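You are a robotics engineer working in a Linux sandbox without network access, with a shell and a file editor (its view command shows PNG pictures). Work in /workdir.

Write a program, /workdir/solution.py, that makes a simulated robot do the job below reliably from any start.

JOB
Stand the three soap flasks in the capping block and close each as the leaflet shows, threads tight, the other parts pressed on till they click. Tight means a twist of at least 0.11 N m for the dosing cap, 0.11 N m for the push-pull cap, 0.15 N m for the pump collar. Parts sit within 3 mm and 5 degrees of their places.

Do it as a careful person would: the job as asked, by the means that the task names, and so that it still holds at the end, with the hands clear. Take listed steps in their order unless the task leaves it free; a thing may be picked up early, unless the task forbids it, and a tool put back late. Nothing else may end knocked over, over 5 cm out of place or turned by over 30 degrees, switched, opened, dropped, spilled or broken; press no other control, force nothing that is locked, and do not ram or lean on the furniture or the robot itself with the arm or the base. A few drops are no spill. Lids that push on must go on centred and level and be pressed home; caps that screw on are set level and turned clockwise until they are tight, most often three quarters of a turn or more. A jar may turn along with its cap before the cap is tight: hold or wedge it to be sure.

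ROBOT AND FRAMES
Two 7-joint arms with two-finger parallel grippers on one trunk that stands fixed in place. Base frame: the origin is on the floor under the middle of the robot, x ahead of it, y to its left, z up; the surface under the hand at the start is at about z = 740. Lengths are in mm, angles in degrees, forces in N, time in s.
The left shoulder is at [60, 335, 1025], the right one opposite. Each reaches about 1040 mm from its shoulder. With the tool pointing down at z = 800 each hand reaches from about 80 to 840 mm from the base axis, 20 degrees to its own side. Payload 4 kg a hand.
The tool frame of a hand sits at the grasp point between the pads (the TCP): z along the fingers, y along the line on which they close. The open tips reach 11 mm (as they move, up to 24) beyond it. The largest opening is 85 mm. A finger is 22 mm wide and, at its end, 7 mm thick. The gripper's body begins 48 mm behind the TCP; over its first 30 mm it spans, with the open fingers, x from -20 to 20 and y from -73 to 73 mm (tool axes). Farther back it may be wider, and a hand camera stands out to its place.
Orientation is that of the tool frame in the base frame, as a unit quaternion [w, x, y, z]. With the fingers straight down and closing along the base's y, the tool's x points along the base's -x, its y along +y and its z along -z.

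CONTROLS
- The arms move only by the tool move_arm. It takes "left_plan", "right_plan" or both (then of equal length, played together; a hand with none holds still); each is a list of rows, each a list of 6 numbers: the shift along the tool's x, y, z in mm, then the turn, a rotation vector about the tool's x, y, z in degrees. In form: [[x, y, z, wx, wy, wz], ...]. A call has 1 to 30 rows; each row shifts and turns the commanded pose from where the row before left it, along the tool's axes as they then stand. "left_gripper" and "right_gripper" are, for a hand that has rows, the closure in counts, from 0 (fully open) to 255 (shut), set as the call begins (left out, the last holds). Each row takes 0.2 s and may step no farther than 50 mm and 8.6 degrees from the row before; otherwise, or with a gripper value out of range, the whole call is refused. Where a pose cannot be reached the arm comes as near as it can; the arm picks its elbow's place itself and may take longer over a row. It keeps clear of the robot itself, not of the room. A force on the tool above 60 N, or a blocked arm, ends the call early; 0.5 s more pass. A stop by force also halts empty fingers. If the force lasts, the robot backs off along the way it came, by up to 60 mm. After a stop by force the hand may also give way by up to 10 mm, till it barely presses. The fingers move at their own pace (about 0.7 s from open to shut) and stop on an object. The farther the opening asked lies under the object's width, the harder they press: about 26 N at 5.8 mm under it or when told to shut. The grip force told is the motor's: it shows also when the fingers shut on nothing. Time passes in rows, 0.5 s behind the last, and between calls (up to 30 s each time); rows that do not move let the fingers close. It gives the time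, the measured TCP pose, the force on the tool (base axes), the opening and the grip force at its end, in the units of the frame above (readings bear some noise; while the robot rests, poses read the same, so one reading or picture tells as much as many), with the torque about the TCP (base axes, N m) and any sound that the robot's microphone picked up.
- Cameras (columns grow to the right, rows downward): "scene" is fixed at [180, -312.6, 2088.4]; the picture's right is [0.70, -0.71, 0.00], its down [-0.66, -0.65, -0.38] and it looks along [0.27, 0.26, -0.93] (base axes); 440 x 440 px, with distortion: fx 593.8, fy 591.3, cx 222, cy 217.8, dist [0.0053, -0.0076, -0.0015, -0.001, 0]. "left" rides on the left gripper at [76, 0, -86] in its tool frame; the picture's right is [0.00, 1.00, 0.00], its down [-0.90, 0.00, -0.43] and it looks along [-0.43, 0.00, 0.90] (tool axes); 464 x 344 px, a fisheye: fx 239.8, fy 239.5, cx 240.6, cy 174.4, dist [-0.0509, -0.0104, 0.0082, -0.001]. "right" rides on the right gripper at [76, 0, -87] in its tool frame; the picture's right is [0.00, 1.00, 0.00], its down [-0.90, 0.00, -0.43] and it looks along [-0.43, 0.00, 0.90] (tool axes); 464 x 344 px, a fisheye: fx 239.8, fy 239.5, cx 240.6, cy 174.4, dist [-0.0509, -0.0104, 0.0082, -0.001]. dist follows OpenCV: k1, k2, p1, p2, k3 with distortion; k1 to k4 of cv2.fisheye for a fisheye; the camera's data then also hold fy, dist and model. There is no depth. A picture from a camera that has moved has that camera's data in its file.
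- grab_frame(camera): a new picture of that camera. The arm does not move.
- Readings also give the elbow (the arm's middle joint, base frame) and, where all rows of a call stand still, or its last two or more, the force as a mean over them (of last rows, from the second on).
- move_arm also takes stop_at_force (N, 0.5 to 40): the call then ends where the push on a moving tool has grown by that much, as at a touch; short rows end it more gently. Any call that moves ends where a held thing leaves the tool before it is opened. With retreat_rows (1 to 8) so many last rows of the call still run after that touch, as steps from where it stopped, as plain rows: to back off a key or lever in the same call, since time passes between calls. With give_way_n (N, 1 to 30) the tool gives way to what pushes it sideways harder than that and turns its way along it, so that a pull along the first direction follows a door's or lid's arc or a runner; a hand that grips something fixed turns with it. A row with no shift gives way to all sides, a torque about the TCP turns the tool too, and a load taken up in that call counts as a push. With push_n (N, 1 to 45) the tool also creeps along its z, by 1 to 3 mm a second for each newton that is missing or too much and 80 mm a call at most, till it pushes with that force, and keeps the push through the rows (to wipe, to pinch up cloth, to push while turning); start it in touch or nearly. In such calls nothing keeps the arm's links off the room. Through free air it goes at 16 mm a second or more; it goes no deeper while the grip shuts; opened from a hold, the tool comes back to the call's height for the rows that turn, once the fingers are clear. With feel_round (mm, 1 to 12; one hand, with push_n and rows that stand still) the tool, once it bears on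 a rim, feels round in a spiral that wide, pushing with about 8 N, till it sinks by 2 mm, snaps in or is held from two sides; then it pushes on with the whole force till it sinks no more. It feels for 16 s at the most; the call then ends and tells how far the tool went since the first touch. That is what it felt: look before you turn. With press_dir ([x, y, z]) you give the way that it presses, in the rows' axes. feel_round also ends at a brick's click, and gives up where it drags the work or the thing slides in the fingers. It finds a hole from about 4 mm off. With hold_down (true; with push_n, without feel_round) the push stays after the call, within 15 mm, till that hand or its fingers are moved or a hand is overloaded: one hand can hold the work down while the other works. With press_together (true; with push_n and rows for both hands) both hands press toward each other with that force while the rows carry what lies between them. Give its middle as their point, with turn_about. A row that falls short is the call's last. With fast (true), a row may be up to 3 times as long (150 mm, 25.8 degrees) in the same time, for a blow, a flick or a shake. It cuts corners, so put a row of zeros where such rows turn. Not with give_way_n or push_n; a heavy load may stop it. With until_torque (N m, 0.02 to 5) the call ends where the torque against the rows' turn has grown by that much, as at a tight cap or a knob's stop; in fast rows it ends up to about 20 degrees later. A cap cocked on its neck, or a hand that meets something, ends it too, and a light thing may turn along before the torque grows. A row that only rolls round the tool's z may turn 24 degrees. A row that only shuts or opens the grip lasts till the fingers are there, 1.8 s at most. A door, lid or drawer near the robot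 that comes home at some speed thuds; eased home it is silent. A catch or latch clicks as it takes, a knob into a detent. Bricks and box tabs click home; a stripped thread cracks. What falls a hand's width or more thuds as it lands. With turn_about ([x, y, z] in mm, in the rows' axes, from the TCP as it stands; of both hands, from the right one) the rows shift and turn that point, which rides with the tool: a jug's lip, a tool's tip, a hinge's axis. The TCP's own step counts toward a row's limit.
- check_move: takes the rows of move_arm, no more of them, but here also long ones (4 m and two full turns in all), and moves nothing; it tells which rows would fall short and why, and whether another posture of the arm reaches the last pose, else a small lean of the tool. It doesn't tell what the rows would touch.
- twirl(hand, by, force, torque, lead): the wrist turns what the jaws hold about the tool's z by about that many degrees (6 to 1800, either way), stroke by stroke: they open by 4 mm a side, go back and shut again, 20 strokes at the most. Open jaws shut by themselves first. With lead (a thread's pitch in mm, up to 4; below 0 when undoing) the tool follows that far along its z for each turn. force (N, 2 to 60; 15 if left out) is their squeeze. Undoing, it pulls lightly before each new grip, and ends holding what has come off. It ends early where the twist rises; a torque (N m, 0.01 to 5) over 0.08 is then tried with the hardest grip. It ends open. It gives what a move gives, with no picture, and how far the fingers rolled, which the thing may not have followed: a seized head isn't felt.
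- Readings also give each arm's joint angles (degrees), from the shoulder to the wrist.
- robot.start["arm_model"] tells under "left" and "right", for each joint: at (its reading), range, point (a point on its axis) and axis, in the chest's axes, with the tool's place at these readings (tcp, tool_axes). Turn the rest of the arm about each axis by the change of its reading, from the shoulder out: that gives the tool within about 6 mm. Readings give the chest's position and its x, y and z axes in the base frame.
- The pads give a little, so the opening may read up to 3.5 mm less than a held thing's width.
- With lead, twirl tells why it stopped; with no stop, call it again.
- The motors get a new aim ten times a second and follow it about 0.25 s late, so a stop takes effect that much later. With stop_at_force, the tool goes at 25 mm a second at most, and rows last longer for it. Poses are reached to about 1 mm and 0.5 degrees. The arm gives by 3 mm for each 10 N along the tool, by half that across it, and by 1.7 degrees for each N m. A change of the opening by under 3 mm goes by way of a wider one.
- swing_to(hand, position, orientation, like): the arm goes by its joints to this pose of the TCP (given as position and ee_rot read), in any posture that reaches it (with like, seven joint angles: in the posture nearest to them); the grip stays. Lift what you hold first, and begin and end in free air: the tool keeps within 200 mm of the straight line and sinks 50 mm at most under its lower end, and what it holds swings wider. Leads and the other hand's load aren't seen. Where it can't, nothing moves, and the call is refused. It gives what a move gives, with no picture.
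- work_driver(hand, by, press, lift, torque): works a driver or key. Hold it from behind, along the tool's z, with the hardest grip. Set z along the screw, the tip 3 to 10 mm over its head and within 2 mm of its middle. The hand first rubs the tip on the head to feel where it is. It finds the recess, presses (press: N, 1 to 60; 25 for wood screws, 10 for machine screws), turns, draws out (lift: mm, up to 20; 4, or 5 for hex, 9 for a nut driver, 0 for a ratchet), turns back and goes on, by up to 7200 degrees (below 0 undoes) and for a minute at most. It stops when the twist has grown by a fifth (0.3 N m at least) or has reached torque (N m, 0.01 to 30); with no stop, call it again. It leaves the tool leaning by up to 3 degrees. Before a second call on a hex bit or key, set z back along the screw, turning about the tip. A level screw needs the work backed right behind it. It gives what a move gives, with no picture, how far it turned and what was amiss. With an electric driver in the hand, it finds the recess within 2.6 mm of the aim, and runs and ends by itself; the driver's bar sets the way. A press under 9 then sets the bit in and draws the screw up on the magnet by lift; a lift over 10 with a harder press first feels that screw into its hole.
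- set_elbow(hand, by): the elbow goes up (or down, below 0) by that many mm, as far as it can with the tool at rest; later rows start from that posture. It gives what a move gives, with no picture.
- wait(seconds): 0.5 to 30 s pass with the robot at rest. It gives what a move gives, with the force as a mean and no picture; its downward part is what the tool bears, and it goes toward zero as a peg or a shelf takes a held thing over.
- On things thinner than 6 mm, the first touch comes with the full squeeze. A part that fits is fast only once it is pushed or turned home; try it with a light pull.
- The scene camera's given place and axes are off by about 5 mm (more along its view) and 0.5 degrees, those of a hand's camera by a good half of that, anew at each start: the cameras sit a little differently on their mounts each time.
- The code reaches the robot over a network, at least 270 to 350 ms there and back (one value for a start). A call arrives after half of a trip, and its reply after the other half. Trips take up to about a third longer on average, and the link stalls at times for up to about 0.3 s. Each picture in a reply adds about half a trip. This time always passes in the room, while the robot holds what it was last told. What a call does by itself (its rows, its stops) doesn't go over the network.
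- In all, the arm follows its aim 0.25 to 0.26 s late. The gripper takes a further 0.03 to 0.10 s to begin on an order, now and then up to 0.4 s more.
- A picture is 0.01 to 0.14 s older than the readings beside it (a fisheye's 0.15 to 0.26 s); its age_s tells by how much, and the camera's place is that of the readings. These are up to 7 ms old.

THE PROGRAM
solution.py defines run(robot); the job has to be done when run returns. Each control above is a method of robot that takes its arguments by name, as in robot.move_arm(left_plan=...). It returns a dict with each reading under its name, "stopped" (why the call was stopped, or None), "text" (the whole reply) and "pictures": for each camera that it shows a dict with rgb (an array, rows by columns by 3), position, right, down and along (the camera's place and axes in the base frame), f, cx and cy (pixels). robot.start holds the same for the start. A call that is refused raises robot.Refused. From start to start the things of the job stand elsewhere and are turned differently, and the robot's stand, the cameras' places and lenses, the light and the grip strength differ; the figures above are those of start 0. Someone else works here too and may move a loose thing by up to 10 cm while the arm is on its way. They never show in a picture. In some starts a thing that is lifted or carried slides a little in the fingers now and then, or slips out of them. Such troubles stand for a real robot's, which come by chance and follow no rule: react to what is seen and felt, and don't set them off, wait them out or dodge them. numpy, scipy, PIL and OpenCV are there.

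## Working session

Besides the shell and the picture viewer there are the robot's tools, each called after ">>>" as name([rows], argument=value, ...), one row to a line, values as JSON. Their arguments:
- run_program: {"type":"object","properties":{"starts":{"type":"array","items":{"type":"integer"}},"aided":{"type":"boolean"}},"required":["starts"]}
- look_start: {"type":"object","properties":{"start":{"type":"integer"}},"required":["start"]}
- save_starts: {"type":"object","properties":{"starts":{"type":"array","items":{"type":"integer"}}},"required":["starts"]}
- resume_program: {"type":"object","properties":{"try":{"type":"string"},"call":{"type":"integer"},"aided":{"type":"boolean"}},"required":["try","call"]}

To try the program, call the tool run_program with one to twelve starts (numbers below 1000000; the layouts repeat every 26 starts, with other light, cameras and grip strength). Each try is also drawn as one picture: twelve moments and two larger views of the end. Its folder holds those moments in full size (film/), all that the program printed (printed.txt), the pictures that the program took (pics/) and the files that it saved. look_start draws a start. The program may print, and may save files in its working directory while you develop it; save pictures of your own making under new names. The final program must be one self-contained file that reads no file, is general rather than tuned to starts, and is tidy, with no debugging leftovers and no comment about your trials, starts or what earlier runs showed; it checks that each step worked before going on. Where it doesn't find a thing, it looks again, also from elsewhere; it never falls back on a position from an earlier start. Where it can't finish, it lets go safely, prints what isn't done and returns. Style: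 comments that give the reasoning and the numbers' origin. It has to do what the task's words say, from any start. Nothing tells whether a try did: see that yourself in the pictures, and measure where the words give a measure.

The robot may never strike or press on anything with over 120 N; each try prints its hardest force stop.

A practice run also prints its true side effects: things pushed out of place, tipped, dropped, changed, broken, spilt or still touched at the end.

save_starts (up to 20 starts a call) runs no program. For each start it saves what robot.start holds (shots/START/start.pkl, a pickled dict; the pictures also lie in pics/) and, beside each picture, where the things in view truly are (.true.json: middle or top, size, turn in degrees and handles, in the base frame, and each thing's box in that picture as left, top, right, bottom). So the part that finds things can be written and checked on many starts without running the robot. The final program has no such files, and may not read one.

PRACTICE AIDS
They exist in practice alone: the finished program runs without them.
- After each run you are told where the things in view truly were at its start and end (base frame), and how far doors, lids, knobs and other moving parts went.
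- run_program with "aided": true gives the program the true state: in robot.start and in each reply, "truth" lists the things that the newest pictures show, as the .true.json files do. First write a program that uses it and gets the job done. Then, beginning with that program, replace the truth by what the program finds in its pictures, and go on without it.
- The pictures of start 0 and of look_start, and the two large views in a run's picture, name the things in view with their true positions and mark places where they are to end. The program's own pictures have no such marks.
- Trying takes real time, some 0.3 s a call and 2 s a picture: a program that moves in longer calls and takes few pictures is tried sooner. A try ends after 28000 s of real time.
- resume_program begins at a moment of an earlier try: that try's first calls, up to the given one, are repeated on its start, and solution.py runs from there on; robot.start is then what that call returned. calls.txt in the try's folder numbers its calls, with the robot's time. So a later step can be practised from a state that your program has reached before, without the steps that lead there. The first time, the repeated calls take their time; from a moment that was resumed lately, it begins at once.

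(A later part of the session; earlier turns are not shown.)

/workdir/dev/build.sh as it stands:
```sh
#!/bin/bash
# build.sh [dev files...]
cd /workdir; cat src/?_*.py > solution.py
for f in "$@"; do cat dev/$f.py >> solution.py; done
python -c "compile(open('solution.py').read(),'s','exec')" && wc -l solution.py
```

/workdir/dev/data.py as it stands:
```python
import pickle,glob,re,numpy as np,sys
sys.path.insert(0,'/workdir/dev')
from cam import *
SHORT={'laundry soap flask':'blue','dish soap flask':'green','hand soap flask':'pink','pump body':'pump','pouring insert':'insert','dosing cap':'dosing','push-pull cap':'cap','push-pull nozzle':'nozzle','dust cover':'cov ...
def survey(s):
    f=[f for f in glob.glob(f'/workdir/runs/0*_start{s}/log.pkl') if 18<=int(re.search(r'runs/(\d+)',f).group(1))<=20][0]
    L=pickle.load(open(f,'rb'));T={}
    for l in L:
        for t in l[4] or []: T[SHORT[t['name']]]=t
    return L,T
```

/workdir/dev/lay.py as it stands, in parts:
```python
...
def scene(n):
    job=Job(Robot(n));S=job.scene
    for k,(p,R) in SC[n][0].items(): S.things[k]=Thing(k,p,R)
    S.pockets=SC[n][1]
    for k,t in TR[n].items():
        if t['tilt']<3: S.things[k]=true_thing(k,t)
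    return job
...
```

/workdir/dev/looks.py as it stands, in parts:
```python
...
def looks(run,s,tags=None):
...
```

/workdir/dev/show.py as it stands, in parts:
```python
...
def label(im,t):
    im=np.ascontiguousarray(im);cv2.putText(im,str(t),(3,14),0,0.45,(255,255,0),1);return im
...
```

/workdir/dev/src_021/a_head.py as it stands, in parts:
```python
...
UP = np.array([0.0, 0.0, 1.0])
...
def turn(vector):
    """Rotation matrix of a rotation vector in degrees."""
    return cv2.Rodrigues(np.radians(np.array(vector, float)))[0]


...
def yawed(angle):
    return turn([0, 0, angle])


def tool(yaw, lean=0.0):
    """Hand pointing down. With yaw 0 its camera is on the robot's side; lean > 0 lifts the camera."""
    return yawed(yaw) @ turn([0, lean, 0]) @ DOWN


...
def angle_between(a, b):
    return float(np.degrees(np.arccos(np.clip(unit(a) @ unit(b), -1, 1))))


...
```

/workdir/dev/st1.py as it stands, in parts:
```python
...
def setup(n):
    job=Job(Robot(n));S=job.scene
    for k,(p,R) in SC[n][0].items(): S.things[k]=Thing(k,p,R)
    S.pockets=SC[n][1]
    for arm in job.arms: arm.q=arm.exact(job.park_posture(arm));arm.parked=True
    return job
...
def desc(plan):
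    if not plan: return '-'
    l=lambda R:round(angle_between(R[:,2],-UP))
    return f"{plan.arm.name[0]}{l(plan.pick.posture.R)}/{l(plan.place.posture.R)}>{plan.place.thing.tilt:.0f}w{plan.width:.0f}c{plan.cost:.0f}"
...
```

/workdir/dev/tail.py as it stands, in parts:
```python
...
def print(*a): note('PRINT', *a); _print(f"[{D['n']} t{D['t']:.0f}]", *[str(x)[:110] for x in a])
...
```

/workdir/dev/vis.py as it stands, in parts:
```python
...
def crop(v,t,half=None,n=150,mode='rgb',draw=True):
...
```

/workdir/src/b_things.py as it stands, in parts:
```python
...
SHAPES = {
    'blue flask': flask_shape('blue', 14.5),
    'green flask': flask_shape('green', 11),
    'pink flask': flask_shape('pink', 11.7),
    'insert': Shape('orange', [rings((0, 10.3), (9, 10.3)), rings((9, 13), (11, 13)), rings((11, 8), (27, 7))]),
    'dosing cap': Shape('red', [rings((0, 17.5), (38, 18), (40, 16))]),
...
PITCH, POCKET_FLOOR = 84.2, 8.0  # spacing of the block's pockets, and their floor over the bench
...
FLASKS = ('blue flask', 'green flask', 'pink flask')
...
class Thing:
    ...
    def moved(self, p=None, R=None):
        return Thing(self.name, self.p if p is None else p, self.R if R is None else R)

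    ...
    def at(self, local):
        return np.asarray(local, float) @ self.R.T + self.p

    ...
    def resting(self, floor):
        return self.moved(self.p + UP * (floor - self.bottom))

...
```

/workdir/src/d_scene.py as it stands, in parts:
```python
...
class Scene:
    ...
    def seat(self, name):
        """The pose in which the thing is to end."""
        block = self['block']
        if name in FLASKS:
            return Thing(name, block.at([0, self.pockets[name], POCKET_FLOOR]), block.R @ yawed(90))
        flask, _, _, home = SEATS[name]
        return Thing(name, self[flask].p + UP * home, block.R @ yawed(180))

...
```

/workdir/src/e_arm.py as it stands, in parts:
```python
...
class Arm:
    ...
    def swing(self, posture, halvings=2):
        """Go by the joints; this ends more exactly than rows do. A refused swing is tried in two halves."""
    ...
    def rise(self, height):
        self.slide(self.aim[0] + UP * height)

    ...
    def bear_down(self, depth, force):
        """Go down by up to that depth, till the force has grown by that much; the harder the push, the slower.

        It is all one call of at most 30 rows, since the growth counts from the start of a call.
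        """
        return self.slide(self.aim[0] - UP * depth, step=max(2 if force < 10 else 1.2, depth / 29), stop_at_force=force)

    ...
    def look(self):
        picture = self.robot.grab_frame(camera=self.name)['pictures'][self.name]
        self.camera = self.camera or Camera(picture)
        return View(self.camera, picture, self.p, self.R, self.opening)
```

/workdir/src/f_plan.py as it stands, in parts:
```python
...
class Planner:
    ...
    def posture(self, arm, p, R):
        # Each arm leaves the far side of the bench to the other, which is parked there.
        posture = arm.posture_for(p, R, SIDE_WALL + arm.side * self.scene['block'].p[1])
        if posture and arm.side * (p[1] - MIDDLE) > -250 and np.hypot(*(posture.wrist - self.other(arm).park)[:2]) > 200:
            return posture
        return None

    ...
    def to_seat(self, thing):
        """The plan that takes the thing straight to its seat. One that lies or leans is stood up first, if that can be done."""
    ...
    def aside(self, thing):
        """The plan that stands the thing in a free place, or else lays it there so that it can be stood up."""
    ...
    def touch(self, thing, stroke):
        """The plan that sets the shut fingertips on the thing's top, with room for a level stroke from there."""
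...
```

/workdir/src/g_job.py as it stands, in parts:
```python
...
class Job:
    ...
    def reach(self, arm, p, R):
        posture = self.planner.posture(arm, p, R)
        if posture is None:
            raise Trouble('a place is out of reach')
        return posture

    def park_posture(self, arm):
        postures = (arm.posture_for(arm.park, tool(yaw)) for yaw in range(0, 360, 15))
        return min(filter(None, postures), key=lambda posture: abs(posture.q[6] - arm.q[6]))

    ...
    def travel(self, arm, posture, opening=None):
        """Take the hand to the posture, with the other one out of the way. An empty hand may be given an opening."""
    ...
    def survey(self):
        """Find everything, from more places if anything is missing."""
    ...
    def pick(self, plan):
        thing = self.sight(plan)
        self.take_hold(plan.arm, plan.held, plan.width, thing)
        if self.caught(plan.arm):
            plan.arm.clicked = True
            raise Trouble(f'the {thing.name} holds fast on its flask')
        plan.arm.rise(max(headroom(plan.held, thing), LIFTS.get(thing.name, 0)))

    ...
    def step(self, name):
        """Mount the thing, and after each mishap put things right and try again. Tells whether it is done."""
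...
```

```bash
cd /workdir; for s in 202 204 206 209 211; do echo "== $s"; grep -E 'PRINT|PICK|MOUNT' runs/038_start$s/trace.txt | cut -c1-170; done
```

```text
== 202
41 t160 == MOUNT blue flask
41 t160 PICK blue flask left lean 0/0 cost 3 open 48 from [471.5  56.2 740. ] tilt 0 to [610.5  83.5 748. ] held [ 0.   0.  82.1]
55 t208 == MOUNT green flask
55 t208 PICK green flask left lean 0/0 cost 4 open 48 from [697.8 245.9 740. ] tilt 0 to [610.3  -0.7 748. ] held [ 0.   0.  82.1]
61 t230 PRINT green flask: the green flask slid so far that the fingers hold it by another part
90 t309 == MOUNT green flask
90 t309 PICK green flask left lean 0/0 cost 5 open 48 from [456.4 221.6 740. ] tilt 0 to [610.3  -0.7 748. ] held [ 0.   0.  82.1]
105 t359 == MOUNT pink flask
105 t359 PICK pink flask left lean 12/12 cost 7 open 48 from [612.5 200.7 740. ] tilt 0 to [610.  -84.9 748. ] held [-15.4   0.   81.2]
119 t404 == MOUNT insert
119 t404 PICK insert left lean 12/12 cost 10 open 30 from [ 514.5 -200.8  740. ] tilt 0 to [610.4  83.8 859. ] held [-6.1  0.  38. ]
134 t431 == MOUNT dosing cap
134 t431 PICK dosing cap right lean 12/12 cost 8 open 50 from [ 387.4 -277.7  740. ] tilt 0 to [610.4  83.8 854. ] held [-4.8  0.  31.1]
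172 t533 == MOUNT push-pull cap
172 t533 PICK push-pull cap right lean 0/0 cost 5 open 44 from [ 610.7 -340.1  749.5] tilt 0 to [610.   -0.7 853. ] held [ 0.   0.  27.4]
180 t549 PRINT push-pull cap: the push-pull cap slipped out of the fingers
210 t639 == MOUNT push-pull cap
210 t639 PICK push-pull cap right lean 0/0 cost 5 open 44 from [ 609.6 -339.6  749.5] tilt 0 to [610.   -0.7 853. ] held [ 0.   0.  27.4]
246 t736 == MOUNT nozzle
246 t736 PICK nozzle right lean 12/12 cost 3 open 32 from [ 718.8 -124.5  740. ] tilt 0 to [610.   -0.7 876. ] held [-4.2  0.  29.2]
261 t765 == MOUNT dust cover
261 t765 PICK dust cover right lean 0/0 cost 2 open 42 from [ 694.5 -253.9  750. ] tilt 0 to [610.   -0.7 871. ] held [ 0.   0.  27.5]
276 t792 == MOUNT pump
276 t792 PICK pump right lean 12/12 cost 9 open 28 from [ 700.5 -359.6  753. ] tilt 0 to [610.6 -85.8 783. ] held [-21.9   0.  112.4]
290 t823 == MOUNT collar
290 t823 PICK collar right lean 12/12 cost 3 open 46 from [ 761.1 -462.   740. ] tilt 0 to [610.6 -85.8 855. ] held [-4.2  0.  28.5]
328 t926 == MOUNT pump head
328 t926 PICK pump head right lean 0/0 cost 14 open 40 from [694.4 -37.4 740. ] tilt 0 to [610.6 -85.8 887. ] held [ 6.   0.  37.6]
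346 t972 PRINT The three flasks stand in the block and are closed.
== 204
40 t144 == MOUNT blue flask
40 t144 PICK blue flask left lean 0/0 cost 4 open 48 from [491.7 119.3 740. ] tilt 0 to [610.6 184.  748. ] held [ 0.   0.  82.1]
54 t182 == MOUNT green flask
54 t182 PICK green flask left lean 0/0 cost 2 open 48 from [657.6 402.1 740. ] tilt 0 to [610.6  99.8 748. ] held [ 0.   0.  82.1]
67 t217 == MOUNT pink flask
67 t217 PICK pink flask left lean 0/0 cost 1 open 48 from [533.  367.1 740. ] tilt 0 to [610.5  15.6 748. ] held [ 0.   0.  82.1]
81 t249 == MOUNT insert
81 t249 PICK insert right lean 24/24 cost 16 open 30 from [ 616.2 -323.   740. ] tilt 0 to [610.5 184.5 859. ] held [-14.2   0.   36.3]
96 t281 == MOUNT dosing cap
96 t281 PICK dosing cap right lean 7/0 cost 7 open 50 from [ 526.  -221.   751.7] tilt 7 to [420.  20. 740.] held [ 0.   0.  34.9]
100 t289 PRINT dosing cap: the dosing cap is not where it was
138 t412 == MOUNT dosing cap
138 t412 PICK dosing cap right lean 9/12 cost 7 open 50 from [ 525.9 -221.2  751.7] tilt 7 to [420.  20. 740.] held [-4.8  0.  31.1]
159 t467 PICK dosing cap left lean 0/0 cost 3 open 50 from [423.9  19.6 740. ] tilt 0 to [610.5 184.5 854. ] held [ 0.   0.  34.9]
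189 t546 == MOUNT push-pull cap
189 t546 PICK push-pull cap left lean 12/12 cost 7 open 44 from [692.7 -45.8 740. ] tilt 0 to [610.3 100.1 853. ] held [-4.2  0.  28.6]
223 t638 == MOUNT nozzle
223 t638 PICK nozzle right lean 24/24 cost 12 open 32 from [ 823.3 -171.5  740. ] tilt 0 to [610.3 100.1 876. ] held [-10.6   0.   28.1]
238 t673 == MOUNT dust cover
238 t673 PICK dust cover left lean 0/0 cost 3 open 42 from [506.6  39.  740. ] tilt 0 to [610.3 100.1 871. ] held [ 0.   0.  27.5]
253 t702 == MOUNT pump
253 t702 PICK pump right lean 12/12 cost 12 open 28 from [ 590.5 -229.2  753. ] tilt 0 to [610.7  15.5 783. ] held [-21.9   0.  112.4]
268 t737 == MOUNT collar
268 t737 PICK collar right lean 0/0 cost 4 open 46 from [474.2 -50.9 749.5] tilt 0 to [610.7  15.5 855. ] held [ 0.   0.  27.2]
299 t816 == MOUNT pump head
299 t816 PICK pump head right lean 0/0 cost 7 open 40 from [ 447.8 -117.   749.5] tilt 0 to [610.7  15.5 887. ] held [ 0.   0.  37.6]
317 t864 PRINT The three flasks stand in the block and are closed.
== 206
57 t208 == MOUNT blue flask
57 t208 PICK nozzle right lean 12/12 cost 6 open 32 from [734.2 -70.2 740. ] tilt 0 to [480. -20. 740.] held [-4.2  0.  29.2]
70 t242 PICK blue flask left lean 0/0 cost 4 open 48 from [630.2 269.9 740. ] tilt 0 to [661.6 133.6 748. ] held [ 0.   0.  82.1]
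78 t262 PRINT blue flask: the blue flask slid so far that the fingers hold it by another part
106 t344 == MOUNT blue flask
106 t344 PICK blue flask left lean 0/0 cost 4 open 48 from [480.2 160.6 740. ] tilt 0 to [661.6 133.6 748. ] held [ 0.   0.  82.1]
120 t385 == MOUNT green flask
120 t385 PICK green flask left lean 0/0 cost 4 open 48 from [549.3 288.1 740. ] tilt 0 to [661.3  49.4 748. ] held [ 0.   0.  82.1]
134 t419 == MOUNT pink flask
134 t419 PICK pink flask left lean 12/12 cost 13 open 48 from [755.4  83.3 740. ] tilt 0 to [661.  -34.8 748. ] held [-15.4   0.   81.2]
148 t458 == MOUNT insert
148 t458 PICK insert right lean 24/24 cost 19 open 30 from [ 546.  -346.2  740. ] tilt 0 to [660.9 134.1 859. ] held [-14.2   0.   36.3]
164 t498 == MOUNT dosing cap
164 t498 PICK dosing cap right lean 24/24 cost 6 open 50 from [ 676.9 -157.8  750. ] tilt 0 to [660.9 134.1 854. ] held [-10.3   0.   33.7]
202 t593 == MOUNT push-pull cap
202 t593 PICK push-pull cap right lean 46/46 cost 16 open 44 from [ 954.5 -258.5  740. ] tilt 0 to [660.5  49.3 853. ] held [-13.5   0.   26.7]
253 t716 == MOUNT nozzle
253 t716 PICK nozzle left lean 12/12 cost 3 open 32 from [480. -20. 740.] tilt 0 to [660.5  49.3 876. ] held [-4.2  0.  29.2]
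268 t745 == MOUNT dust cover
268 t745 PICK dust cover right lean 12/12 cost 8 open 42 from [ 686.8 -427.3  740. ] tilt 0 to [660.5  49.3 871. ] held [-4.2  0.  28.7]
282 t774 == MOUNT pump
282 t774 PICK pump right lean 12/12 cost 12 open 28 from [ 751.3 -320.   753. ] tilt 0 to [661.1 -35.9 783. ] held [-21.9   0.  112.4]
296 t804 == MOUNT collar
296 t804 PICK collar right lean 12/12 cost 3 open 46 from [ 493.2 -106.4  740. ] tilt 0 to [661.1 -35.9 855. ] held [-4.2  0.  28.5]
335 t901 == MOUNT pump head
335 t901 PICK pump head right lean 12/12 cost 9 open 40 from [ 759.  -158.3  750. ] tilt 0 to [661.1 -35.9 887. ] held [-6.3  0.  38.6]
378 t989 PRINT The three flasks stand in the block and are closed.
== 209
45 t162 == MOUNT blue flask
45 t162 PICK nozzle right lean 12/12 cost 7 open 32 from [719.  -39.6 740. ] tilt 0 to [ 480. -120.  740.] held [-4.2  0.  29.2]
57 t208 PICK blue flask left lean 0/0 cost 3 open 48 from [534.6 127.1 740. ] tilt 0 to [659.7 184.7 748. ] held [ 0.   0.  82.1]
71 t240 == MOUNT green flask
71 t240 PICK green flask left lean 0/0 cost 3 open 48 from [573.  355.9 740. ] tilt 0 to [659.5 100.5 748. ] held [ 0.   0.  82.1]
85 t274 == MOUNT pink flask
85 t274 PICK pink flask left lean 0/0 cost 5 open 48 from [665.1 433.8 740. ] tilt 0 to [659.3  16.3 748. ] held [ 0.   0.  82.1]
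99 t307 == MOUNT insert
99 t307 PICK insert right lean 24/24 cost 19 open 30 from [ 824.8 -198.1  740. ] tilt 0 to [660.  184.9 859. ] held [-14.2   0.   36.3]
109 t330 PRINT insert: the insert slipped out of the fingers
142 t422 == MOUNT insert
142 t422 PICK insert right lean 14/18 cost 30 open 30 from [ 820.9 -246.6  749.8] tilt 73 to [493.5 -40.  753. ] held [-22.8   0.   28.3]
165 t492 PICK insert right lean 37/52 cost 15 open 40 from [489.1 -45.3 755.9] tilt 109 to [480.  -40.  743.5] held [-9.5  0.  23.5]
187 t559 PICK insert left lean 0/0 cost 9 open 30 from [481.3 -41.7 740. ] tilt 0 to [660.  184.9 859. ] held [ 0.  0. 37.]
202 t592 == MOUNT dosing cap
202 t592 PICK dosing cap right lean 24/24 cost 12 open 50 from [ 532.  -300.7  740. ] tilt 0 to [660.  184.9 854. ] held [-10.3   0.   33.7]
240 t695 == MOUNT push-pull cap
240 t695 PICK push-pull cap left lean 24/24 cost 7 open 44 from [ 682.2 -110.5  750. ] tilt 0 to [659.3  99.9 853. ] held [-10.6   0.   27.4]
280 t793 == MOUNT nozzle
280 t793 PICK nozzle left lean 0/0 cost 2 open 32 from [ 480. -120.  740.] tilt 0 to [659.3  99.9 876. ] held [ 0.  0. 28.]
295 t820 == MOUNT dust cover
295 t820 PICK dust cover right lean 23/18 cost 25 open 42 from [ 777.9 -340.8  753.8] tilt 90 to [ 494.5 -140.   753.8] held [22.5  0.  15.1]
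299 t829 PRINT dust cover: the dust cover is not where it was
334 t933 == MOUNT dust cover
334 t933 PICK dust cover right lean 23/18 cost 29 open 42 from [ 778.2 -340.7  753.8] tilt 90 to [ 494.5 -140.   753.8] held [22.5  0.  15.1]
345 t962 PRINT dust cover: the dust cover slipped out of the fingers
375 t1046 == MOUNT dust cover
375 t1046 PICK dust cover right lean 44/46 cost 15 open 42 from [ 565.2 -129.5  753.8] tilt 90 to [ 480. -120.  740.] held [-10.    0.   27.6]
397 t1107 PICK dust cover left lean 0/0 cost 4 open 42 from [ 480.2 -119.7  740. ] tilt 0 to [659.3  99.9 871. ] held [ 0.   0.  27.5]
412 t1139 == MOUNT pump
412 t1139 PICK pump right lean 12/12 cost 16 open 28 from [ 750.5 -259.3  753. ] tilt 0 to [659.4  15.8 783. ] held [-21.9   0.  112.4]
428 t1173 == MOUNT collar
428 t1173 PICK collar right lean 12/12 cost 4 open 46 from [538.3   6.6 740. ] tilt 0 to [659.4  15.8 855. ] held [-4.2  0.  28.5]
467 t1273 == MOUNT pump head
467 t1273 PICK pump head left lean 12/12 cost 6 open 40 from [468.1  57.3 740. ] tilt 0 to [659.4  15.8 887. ] held [-6.3  0.  38.6]
484 t1310 PRINT The three flasks stand in the block and are closed.
== 211
31 t99 == MOUNT blue flask
31 t99 PICK blue flask left lean 0/0 cost 5 open 48 from [598.3 316.5 740. ] tilt 0 to [661.2  83.9 748. ] held [ 0.   0.  82.1]
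47 t144 == MOUNT green flask
47 t144 PICK green flask left lean 0/0 cost 6 open 48 from [605.8 217.  740. ] tilt 0 to [660.6  -0.3 748. ] held [ 0.   0.  82.1]
61 t182 == MOUNT pink flask
61 t182 PICK pink flask right lean 0/0 cost 5 open 48 from [550.  -36.9 740. ] tilt 0 to [660.1 -84.5 748. ] held [ 0.   0.  82.1]
77 t226 == MOUNT insert
77 t226 PICK insert right lean 12/12 cost 13 open 30 from [ 545.4 -354.2  740. ] tilt 0 to [660.6  84.3 859. ] held [-6.1  0.  38. ]
92 t257 == MOUNT dosing cap
92 t257 PICK dosing cap right lean 18/18 cost 14 open 50 from [ 816.8 -312.4  758. ] tilt 90 to [540. -40. 758.] held [-26.1   0.    2.9]
116 t327 PICK dosing cap right lean 44/46 cost 18 open 50 from [543.  -35.9 758. ] tilt 90 to [480.   0. 740.] held [17.8  0.  30.4]
143 t401 PICK dosing cap left lean 0/0 cost 5 open 50 from [480.   1. 740.] tilt 0 to [660.6  84.3 854. ] held [ 0.   0.  34.9]
172 t477 == MOUNT push-pull cap
172 t477 PICK push-pull cap right lean 12/12 cost 7 open 44 from [ 648.7 -293.9  749.5] tilt 0 to [660.1  -0.1 853. ] held [-4.2  0.  28.6]
211 t568 == MOUNT nozzle
211 t568 PICK nozzle right lean 12/12 cost 8 open 32 from [601.4 -78.  740. ] tilt 0 to [660.1  -0.1 876. ] held [ 4.2  0.  29.2]
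226 t606 == MOUNT dust cover
226 t606 PICK dust cover right lean 12/12 cost 5 open 42 from [ 501.7 -176.6  740. ] tilt 0 to [660.1  -0.1 871. ] held [ 4.2  0.  28.7]
259 t666 == MOUNT pump
259 t666 PICK pump right lean 12/12 cost 13 open 28 from [ 751.3 -359.1  753. ] tilt 0 to [660.1 -84.1 783. ] held [ 21.9   0.  112.4]
273 t697 == MOUNT collar
273 t697 PICK collar right lean 0/0 cost 3 open 46 from [ 593.9 -474.2  740. ] tilt 0 to [660.1 -84.1 855. ] held [ 0.   0.  27.2]
277 t704 PRINT collar: the collar is not where it was
313 t822 == MOUNT collar
313 t822 PICK collar right lean 12/12 cost 3 open 46 from [ 594.3 -475.5  740. ] tilt 0 to [660.1 -84.1 855. ] held [-4.2  0.  28.5]
349 t916 == MOUNT pump head
349 t916 PICK pump head right lean 0/0 cost 7 open 40 from [435.7 -93.4 740. ] tilt 0 to [660.1 -84.1 887. ] held [ 0.   0.  37.6]
367 t962 PRINT The three flasks stand in the block and are closed.
```

```bash
cd /workdir; for s in 132 138 144; do echo "== $s"; grep -E 'PRINT|PICK|LOOK close' runs/037_start$s/trace.txt | cut -c1-170 | tail -32; done; cat dev/x9.py; cat dev/v3.py
```

```text
== 132
42 t132 PICK blue flask left lean 12/12 cost 8 open 48 from [757.6 360.7 740. ] tilt 0 to [610.6  84.3 748. ] held [-15.4   0.   81.2]
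58 t202 PICK green flask left lean 0/0 cost 3 open 48 from [698.2 188.6 740. ] tilt 0 to [610.4   0.1 748. ] held [ 0.   0.  82.1]
72 t236 PICK pink flask left lean 0/0 cost 6 open 48 from [621.  321.5 740. ] tilt 0 to [610.2 -84.1 748. ] held [ 0.   0.  82.1]
87 t272 PICK insert right lean 12/12 cost 13 open 30 from [ 491.2 -367.6  740. ] tilt 0 to [610.6  84.6 859. ] held [-6.1  0.  38. ]
102 t305 PICK dosing cap right lean 12/12 cost 10 open 50 from [ 698.9 -120.8  740. ] tilt 0 to [610.6  84.6 854. ] held [ 4.8  0.  31.1]
113 t336 PRINT DROP dosing cap [610.9  85.4 924.7]
115 t338 PRINT dosing cap: the dosing cap slipped out of the fingers
138 t411 LOOK close_ups dosing cap true-belief [ 0.4  0.4 -0.3] tool [ 0.5  0.4 -0. ] tilt 0 yaw 68.0 foot 860.0
140 t422 LOOK close_ups dosing cap true-belief [ 0.4  0.4 -0.3] tool [-0.1  0.4  0.5] tilt 0 yaw 68.0 foot 860.0
143 t436 LOOK close_ups dosing cap true-belief [ 0.4  0.4 -0.3] tool [-0.1 -0.4  0.5] tilt 0 yaw 68.0 foot 860.0
145 t442 LOOK close_ups dosing cap true-belief [ 0.4  0.4 -0.3] tool [ 0.5 -0.1  0.4] tilt 0 yaw 68.0 foot 860.0
167 t514 PICK push-pull cap right lean 0/0 cost 5 open 44 from [ 653.  -484.5  740. ] tilt 0 to [610.3   0.1 853. ] held [ 0.   0.  27.4]
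200 t602 PICK nozzle right lean 0/0 cost 2 open 32 from [ 485.6 -297.1  740. ] tilt 0 to [610.3   0.1 876. ] held [ 0.  0. 28.]
210 t621 PRINT DROP nozzle [604.1 -99.4 924. ]
212 t624 PRINT nozzle: the nozzle slipped out of the fingers
235 t694 LOOK close_ups nozzle true-belief [ 0.3 -0.2 -0. ] tool [-0.2  0.3  0.1] tilt 0 yaw 101.0 foot 740.0
238 t705 LOOK close_ups nozzle true-belief [ 0.3 -0.2 -0. ] tool [-0.2 -0.2  0.2] tilt 0 yaw 101.0 foot 740.0
241 t726 LOOK close_ups nozzle true-belief [ 0.3 -0.2 -0. ] tool [ 0.2 -0.3 -0.2] tilt 0 yaw 101.0 foot 740.0
243 t730 LOOK close_ups nozzle true-belief [ 0.3 -0.2 -0. ] tool [0.4 0.1 0. ] tilt 0 yaw 101.0 foot 740.0
243 t730 PICK nozzle right lean 12/12 cost 6 open 32 from [ 569.1 -183.1  740. ] tilt 0 to [610.3   0.1 876. ] held [-4.2  0.  29.2]
252 t754 PRINT DROP nozzle [608.5 -48.3 917.8]
254 t757 PRINT nozzle: the nozzle slipped out of the fingers
308 t905 PRINT nozzle: nowhere to be seen: nozzle
360 t1052 PRINT nozzle: nowhere to be seen: nozzle
412 t1199 PRINT nozzle: nowhere to be seen: nozzle
412 t1199 PRINT Not done: nozzle, dust cover, pump, collar, pump head.
== 138
22 t50 PICK nozzle left lean 12/12 cost 9 open 32 from [741.8 105.1 740. ] tilt 0 to [480.  60. 740.] held [-4.2  0.  29.2]
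35 t106 PICK blue flask left lean 0/0 cost 1 open 48 from [548.7 255.3 740. ] tilt 0 to [659.9 184.8 748. ] held [ 0.   0.  82.1]
49 t141 PICK green flask left lean 0/0 cost 2 open 48 from [515.7 489.7 740. ] tilt 0 to [659.6 100.6 748. ] held [ 0.   0.  82.1]
63 t176 PICK pink flask left lean 12/12 cost 7 open 48 from [718.1 424.  740. ] tilt 0 to [659.3  16.4 748. ] held [-15.4   0.   81.2]
77 t217 PICK insert left lean 0/0 cost 11 open 30 from [633.9 -70.2 740. ] tilt 0 to [659.7 184.4 859. ] held [ 0.  0. 37.]
87 t238 PRINT DROP insert [659.8 120.  900.2]
89 t240 PRINT insert: the insert slipped out of the fingers
133 t362 LOOK close_ups insert true-belief [-0.  -0.9  0.7] tool [ 1.1 -0.2  0.1] tilt 69 yaw 54.0 foot 769.0
137 t369 LOOK close_ups insert true-belief [-0.  -0.9  0.7] tool [ 0.1 -0.9 -0.7] tilt 69 yaw 54.0 foot 769.0
139 t375 LOOK close_ups insert true-belief [-0.  -0.9  0.7] tool [ 0.8  0.  -0.9] tilt 69 yaw 54.0 foot 769.0
142 t381 LOOK close_ups insert true-belief [-0.  -0.9  0.7] tool [ 0.5  0.9 -0.5] tilt 69 yaw 54.0 foot 769.0
142 t381 PRINT insert: the insert is stuck where it cannot be gripped
184 t511 PRINT insert: the insert is stuck where it cannot be gripped
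226 t656 LOOK close_ups insert true-belief [-0.  -1.1  0.7] tool [ 1.3 -0.3  0.3] tilt 69 yaw 54.0 foot 769.0
230 t663 LOOK close_ups insert true-belief [-0.  -1.1  0.7] tool [ 0.2 -1.1 -0.7] tilt 69 yaw 54.0 foot 769.0
232 t668 LOOK close_ups insert true-belief [-0.  -1.1  0.7] tool [ 1.   0.  -0.9] tilt 69 yaw 54.0 foot 769.0
235 t677 LOOK close_ups insert true-belief [-0.  -1.1  0.7] tool [ 0.3  1.1 -0.6] tilt 69 yaw 54.0 foot 769.0
235 t677 PRINT insert: the insert is stuck where it cannot be gripped
237 t694 PRINT Not done: insert, dosing cap, push-pull cap, nozzle, dust cover, pump, collar, pump head.
== 144
61 t224 PICK push-pull cap right lean 11/40 cost 24 open 44 from [619.4 -52.7 761.4] tilt 119 to [ 458.  -100.   755.3] held [-6.6  0.  12.6]
76 t285 LOOK close_ups push-pull cap true-belief [-24.   -4.  -15.3] tool [-8.6  4.  27.1] tilt 0 yaw -132.0 foot 740.0
78 t290 LOOK close_ups push-pull cap true-belief [-24.   -4.  -15.3] tool [  6.8 -23.9  14.4] tilt 0 yaw -132.0 foot 740.0
80 t296 LOOK close_ups push-pull cap true-belief [-24.   -4.  -15.3] tool [28.2 -4.   3.7] tilt 0 yaw -132.0 foot 740.0
82 t300 LOOK close_ups push-pull cap true-belief [-24.   -4.  -15.3] tool [  7.2 -22.8  16. ] tilt 0 yaw -132.0 foot 740.0
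82 t300 PICK blue flask left lean 0/0 cost 5 open 48 from [663.8 361.4 740. ] tilt 0 to [611.  183.2 748. ] held [ 0.   0.  82.1]
96 t343 PICK green flask left lean 0/0 cost 3 open 48 from [570.7 335.  740. ] tilt 0 to [610.7  99.  748. ] held [ 0.   0.  82.1]
110 t382 PICK pink flask left lean 0/0 cost 4 open 48 from [419.2 516.7 740. ] tilt 0 to [610.4  14.8 748. ] held [ 0.   0.  82.1]
125 t422 PICK insert left lean 0/0 cost 7 open 30 from [ 505.  -140.4  740. ] tilt 0 to [610.6 183.9 859. ] held [ 0.  0. 37.]
135 t441 PRINT DROP insert [606.5  96.1 910.8]
137 t444 PRINT insert: the insert slipped out of the fingers
191 t601 PRINT insert: nowhere to be seen: insert
243 t757 PRINT insert: nowhere to be seen: insert
295 t913 PRINT insert: nowhere to be seen: insert
295 t913 PRINT Not done: insert, dosing cap, push-pull cap, nozzle, dust cover, pump, collar, pump head.


# ======== experiment: random drops on the way
_travel1 = Job.travel
D["drops"] = 4
def _travel(job, arm, posture, opening=None):
    if 'rng' not in D: D['rng'] = np.random.default_rng(int(1e3 * arm.camera.focal[0]) + SEED)
    rng = D['rng']
    if arm.held and D['drops'] and rng.random() < (0.12 if arm.held.name in FLASKS else 0.36):
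        D['drops'] -= 1
        job.park(job.planner.other(arm)); job.heading_for = arm, posture
        route = job.planner.route(arm, posture)
        for via in route[:-1]: arm.swing(via)
        arm.swing(arm.posture_at(arm.q + rng.uniform(.35, 1) * (arm.exact(route[-1]) - arm.q)))
        print('DROP', arm.held.name, arm.load().p)
        held, arm.held = arm.held, None; arm.set_opening(arm.opening + 6); arm.held = held; arm.set_opening(0)
        raise Trouble('not dropped')
    return _travel1(job, arm, posture, opening)
Job.travel = _travel
SEED = 2
"v3.py run start name [n0 n1]: close-ups of a thing, one row per examine"
from looks import *
ims=[]
for spec in sys.argv[1:]:
    run,s,name,n0,n1=(spec.split(':')+['0','9999'])[:5]
    for l in looks(run,int(s),['close_ups']):
        if not int(n0)<=l['n']<=int(n1): continue
        v=l['view'];t=l['S'][name]
        sight=v.hand_R@unit(np.array([-0.2,0,1]))
        if angle_between(t.middle-v.given_p,sight)>3: continue
        tr=l['truth'].get(name,{})
        ims.append(show.label(crop(v,t,n=130,draw=False),f"{s} {l['n']} t{tr.get('tilt')}"))
show.save(ims,8)
```

```bash
cd /workdir/dev; cat vis.py | head -40; cat show.py; cat > t11.py <<'EOF'
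from looks import *
ims=[]
for l in looks('037',138,['close_ups']):
    if l['n']<150:
        v=l['view'];t=l['S']['insert'];ims.append(show.label(crop(v,t.moved(),n=300,draw=False),str(l['n'])))
        im=cv2.resize(v.rgb.astype(np.uint8),None,fx=1.0,fy=1.0);cv2.imwrite(f'/tmp/c{l["n"]}.png',im[...,::-1])
import glob
A=[cv2.imread(f) for f in sorted(glob.glob('/tmp/c1??.png'))][:4]
cv2.imwrite('a.png',cv2.resize(np.vstack([np.hstack(A[:2]),np.hstack(A[2:4])]),None,fx=1.4,fy=1.4,interpolation=cv2.INTER_CUBIC))
EOF
python t11.py
```

```text
import sys;sys.path.insert(0,'/workdir/dev')
from data import *
import show,time,os
exec(''.join(open(f'/workdir/src/{f}.py').read() for f in ('a_head','b_things','c_vision','d_scene')))
np.set_printoptions(precision=2,suppress=True,linewidth=170)
NAME={'blue':'blue flask','green':'green flask','pink':'pink flask','pump':'pump','insert':'insert','dosing':'dosing cap','cap':'push-pull cap','nozzle':'nozzle','cover':'dust cover','collar':'collar','head':'pump head','board':'board','leaflet':'leaflet'}
def qR(q): return Rotation.from_quat([q[1],q[2],q[3],q[0]]).as_matrix()
def mkviews(L,cams=None,bal=True):
    cams=cams or {};V=[]
    for n,c,p,r,T in L:
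        if c=='scene': continue
        if c not in cams: cams[c]=Camera(p)
        v=View(cams[c],p,np.array(r[c+'_position']),qR(r[c+'_ee_rot']),r[c+'_gripper_width']);v.name=n;v.hand=c;v.truth={NAME[SHORT[t['name']]]:t for t in T or []};V.append(v)
    if bal:
        for c in cams: balance(cams[c],[v for v in V if v.hand==c])
    return V,cams
def true_thing(n,t):
    c=np.array(t['centre'],float);R=yawed(t['yaw'])
    if n=='pump head': R=yawed(t['yaw']-90); c=c-R@[9.5,0,0]
    if n=='board': return Thing(n,[c[0],c[1],740],yawed(t['yaw']+90))
    if n=='leaflet': R=yawed(t['yaw']+90); return Thing(n,np.r_[c[:2],740]-R@[96,0,0],R)
    return Thing(n,np.r_[c[:2],t['foot_top_z'][0]],R)
def load(s):
    L,T=survey(s);V,cams=mkviews(L)
    return V,cams,{NAME[k]:t for k,t in T.items()}
def crop(v,t,half=None,n=150,mode='rgb',draw=True):
    o=Outline(v,t,0);half=half or 0.75*max(t.shape.height,2*t.shape.radius)
    g=np.linspace(-half,half,n);X,Y=np.meshgrid(g,g)
    P=o.eye+np.dstack([X,Y,np.full_like(X,o.range)])@o.axes.T
    uv=v.pixels(P).astype('f4')
    src=v.rgb/v.camera.cast if mode=='rgb' else np.dstack([v.likeness(t.shape.colour)*255]*3)
    src=src*np.where(v.clear,1,0.6)[...,None]+np.where(v.clear,0,1)[...,None]*np.array([0,0,50])
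    im=np.clip(cv2.remap(src.astype('f4'),uv[...,0],uv[...,1],cv2.INTER_CUBIC),0,255).astype('u1')
    if draw:
        o.xy=np.c_[X.ravel(),Y.ravel()];d=o.distance(t).reshape(n,n)
        im[(np.abs(d)<half/n)&((np.add(*np.indices((n,n)))//3)%2==0)]=(255,0,255)
    return im
import sys,pickle,cv2,numpy as np,fnmatch
sys.path.insert(0,'/workdir/dev')
from cam import *
def grid(ims,n):
    h=max(i.shape[0] for i in ims);w=max(i.shape[1] for i in ims)
    ims=[np.pad(i,((0,h-i.shape[0]),(0,w-i.shape[1]),(0,0))) for i in ims]
    while len(ims)%n: ims.append(ims[0]*0)
    return np.vstack([np.hstack(ims[i:i+n]) for i in range(0,len(ims),n)])
def save(ims,n,f='a'): cv2.imwrite(f'/workdir/dev/{f}.png',grid(ims,n)[...,::-1])
def virtual(p,c,half,s):
    "pinhole view toward c, upright, s mm per px at c"
    c=np.array(c,float);d=c-p['position'];d/=np.linalg.norm(d)
    r=np.cross(d,[0,0,1.]);r/=np.linalg.norm(r);dn=np.cross(d,r)
    g=np.arange(-half,half+1e-6,s);U,V=np.meshgrid(g,g)
    uv=project(p,c+U[...,None]*r+V[...,None]*dn).astype('f4')
    return cv2.remap(p['rgb'],uv[...,0],uv[...,1],cv2.INTER_CUBIC)
def label(im,t):
    im=np.ascontiguousarray(im);cv2.putText(im,str(t),(3,14),0,0.45,(255,255,0),1);return im
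def plane(p,o,eu,ev,u0,u1,v0,v1,s,step=10):
    U,V=np.meshgrid(np.arange(u0,u1,s),np.arange(v1,v0,-s))
    uv=project(p,np.array(o,float)+U[...,None]*np.array(eu,float)+V[...,None]*np.array(ev,float)).astype('f4')
    im=cv2.remap(p['rgb'],uv[...,0],uv[...,1],cv2.INTER_CUBIC)
    im=(255*(im/255.)**0.7).astype('u1')
    ov=im.copy()
    for u in range(int(np.ceil(u0/step))*step,int(u1),step):
        cv2.line(ov,(int(round((u-u0)/s)),0),(int(round((u-u0)/s)),9999),(255,0,0) if u else (0,0,255),1); cv2.putText(im,str(u),(int((u-u0)/s)+1,im.shape[0]-3),0,0.3,(0,0,255),1)
    for v in range(int(np.ceil(v0/step))*step,int(v1),step):
        cv2.line(ov,(0,int(round((v1-v)/s))),(9999,int(round((v1-v)/s))),(255,0,0) if v else (0,0,255),1); cv2.putText(im,str(v),(1,int((v1-v)/s)-1),0,0.3,(0,0,255),1)
    return cv2.addWeighted(im,0.7,ov,0.3,0)
```

View /workdir/dev/a.png

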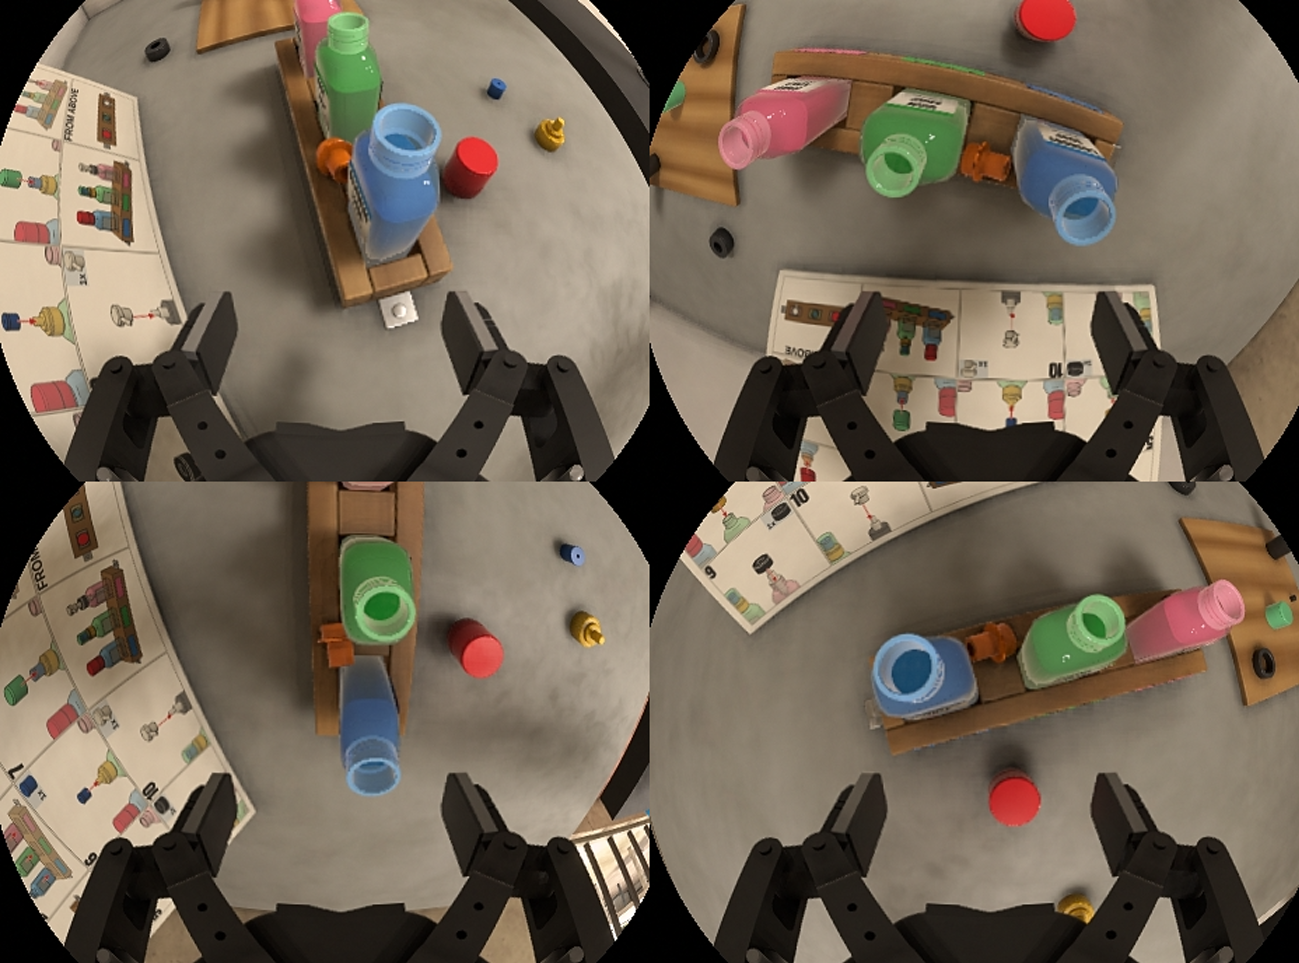

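```bash
cd /workdir; mkdir -p dev/src_038 && cp src/*.py dev/src_038/; dev/build.sh; cd dev; cat > t12.py <<'EOF'
"can shut fingers get between the flasks?"
import st1
from st1 import *
job=setup(138%26);S=job.scene;P=job.planner
for n in FLASKS: S[n]=S.seat(n);S.mounted.append(n)
b=S['block'];print(b.p)
for name,tilt in (('nozzle',0),('nozzle',90),('insert',73),('dust cover',90),('collar',0)):
  for x in (-25,-12,0,12,25):
    out=[]
    for yaw in ((0,90) if tilt else (0,)):
        R=yawed(yaw)@turn([0,tilt,0]);t=Thing(name,b.at([x,42,50])-R[:,2]*SHAPES[name].height/2,R).resting(776)
        old=S[name];S[name]=t
        g=desc(P.to_seat(t) or P.aside(t))
        tt=[P.touch(t,np.array([d,0,0.])) for d in (0,-30,30)]
        out.append((g,[p and round(angle_between(p.pick.posture.R[:,2],-UP)) for p in tt]))
        S[name]=old
    print(name,tilt,x,out,flush=True)
EOF
timeout 550 python t12.py
```

```text
2107 solution.py
[660.5 100.5 740. ]
nozzle 0 -25 [('-', [0, 0, 0])]
nozzle 0 -12 [('-', [0, 0, 0])]
nozzle 0 0 [('-', [0, 0, 0])]
nozzle 0 12 [('-', [None, None, None])]
nozzle 0 25 [('-', [None, None, None])]
nozzle 90 -25 [('-', [0, 0, 0]), ('l15/0>90w18c26', [0, 0, 0])]
nozzle 90 -12 [('-', [0, 0, 0]), ('-', [0, 0, 0])]
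nozzle 90 0 [('-', [0, 0, 0]), ('-', [0, 0, 0])]
nozzle 90 12 [('-', [None, None, None]), ('-', [None, None, None])]
nozzle 90 25 [('-', [None, None, None]), ('-', [None, None, None])]
insert 73 -25 [('-', [0, 0, 0]), ('-', [0, 0, 0])]
insert 73 -12 [('-', [0, 0, 0]), ('-', [0, 0, 0])]
insert 73 0 [('-', [0, 0, 0]), ('-', [0, 0, 0])]
insert 73 12 [('-', [None, None, None]), ('-', [None, None, None])]
insert 73 25 [('-', [None, None, None]), ('-', [None, None, None])]
dust cover 90 -25 [('-', [0, 0, 0]), ('-', [0, 0, 0])]
dust cover 90 -12 [('-', [0, 0, 0]), ('-', [0, 0, 0])]
dust cover 90 0 [('-', [0, 0, 0]), ('-', [0, 0, 0])]
dust cover 90 12 [('-', [None, None, None]), ('-', [None, None, None])]
dust cover 90 25 [('-', [None, None, None]), ('-', [None, None, None])]
collar 0 -25 [('l14/0>0w32c25', [0, 0, 0])]
collar 0 -12 [('-', [0, 0, 0])]
collar 0 0 [('-', [0, 0, 0])]
collar 0 12 [('-', [None, None, None])]
collar 0 25 [('-', [None, None, None])]
```

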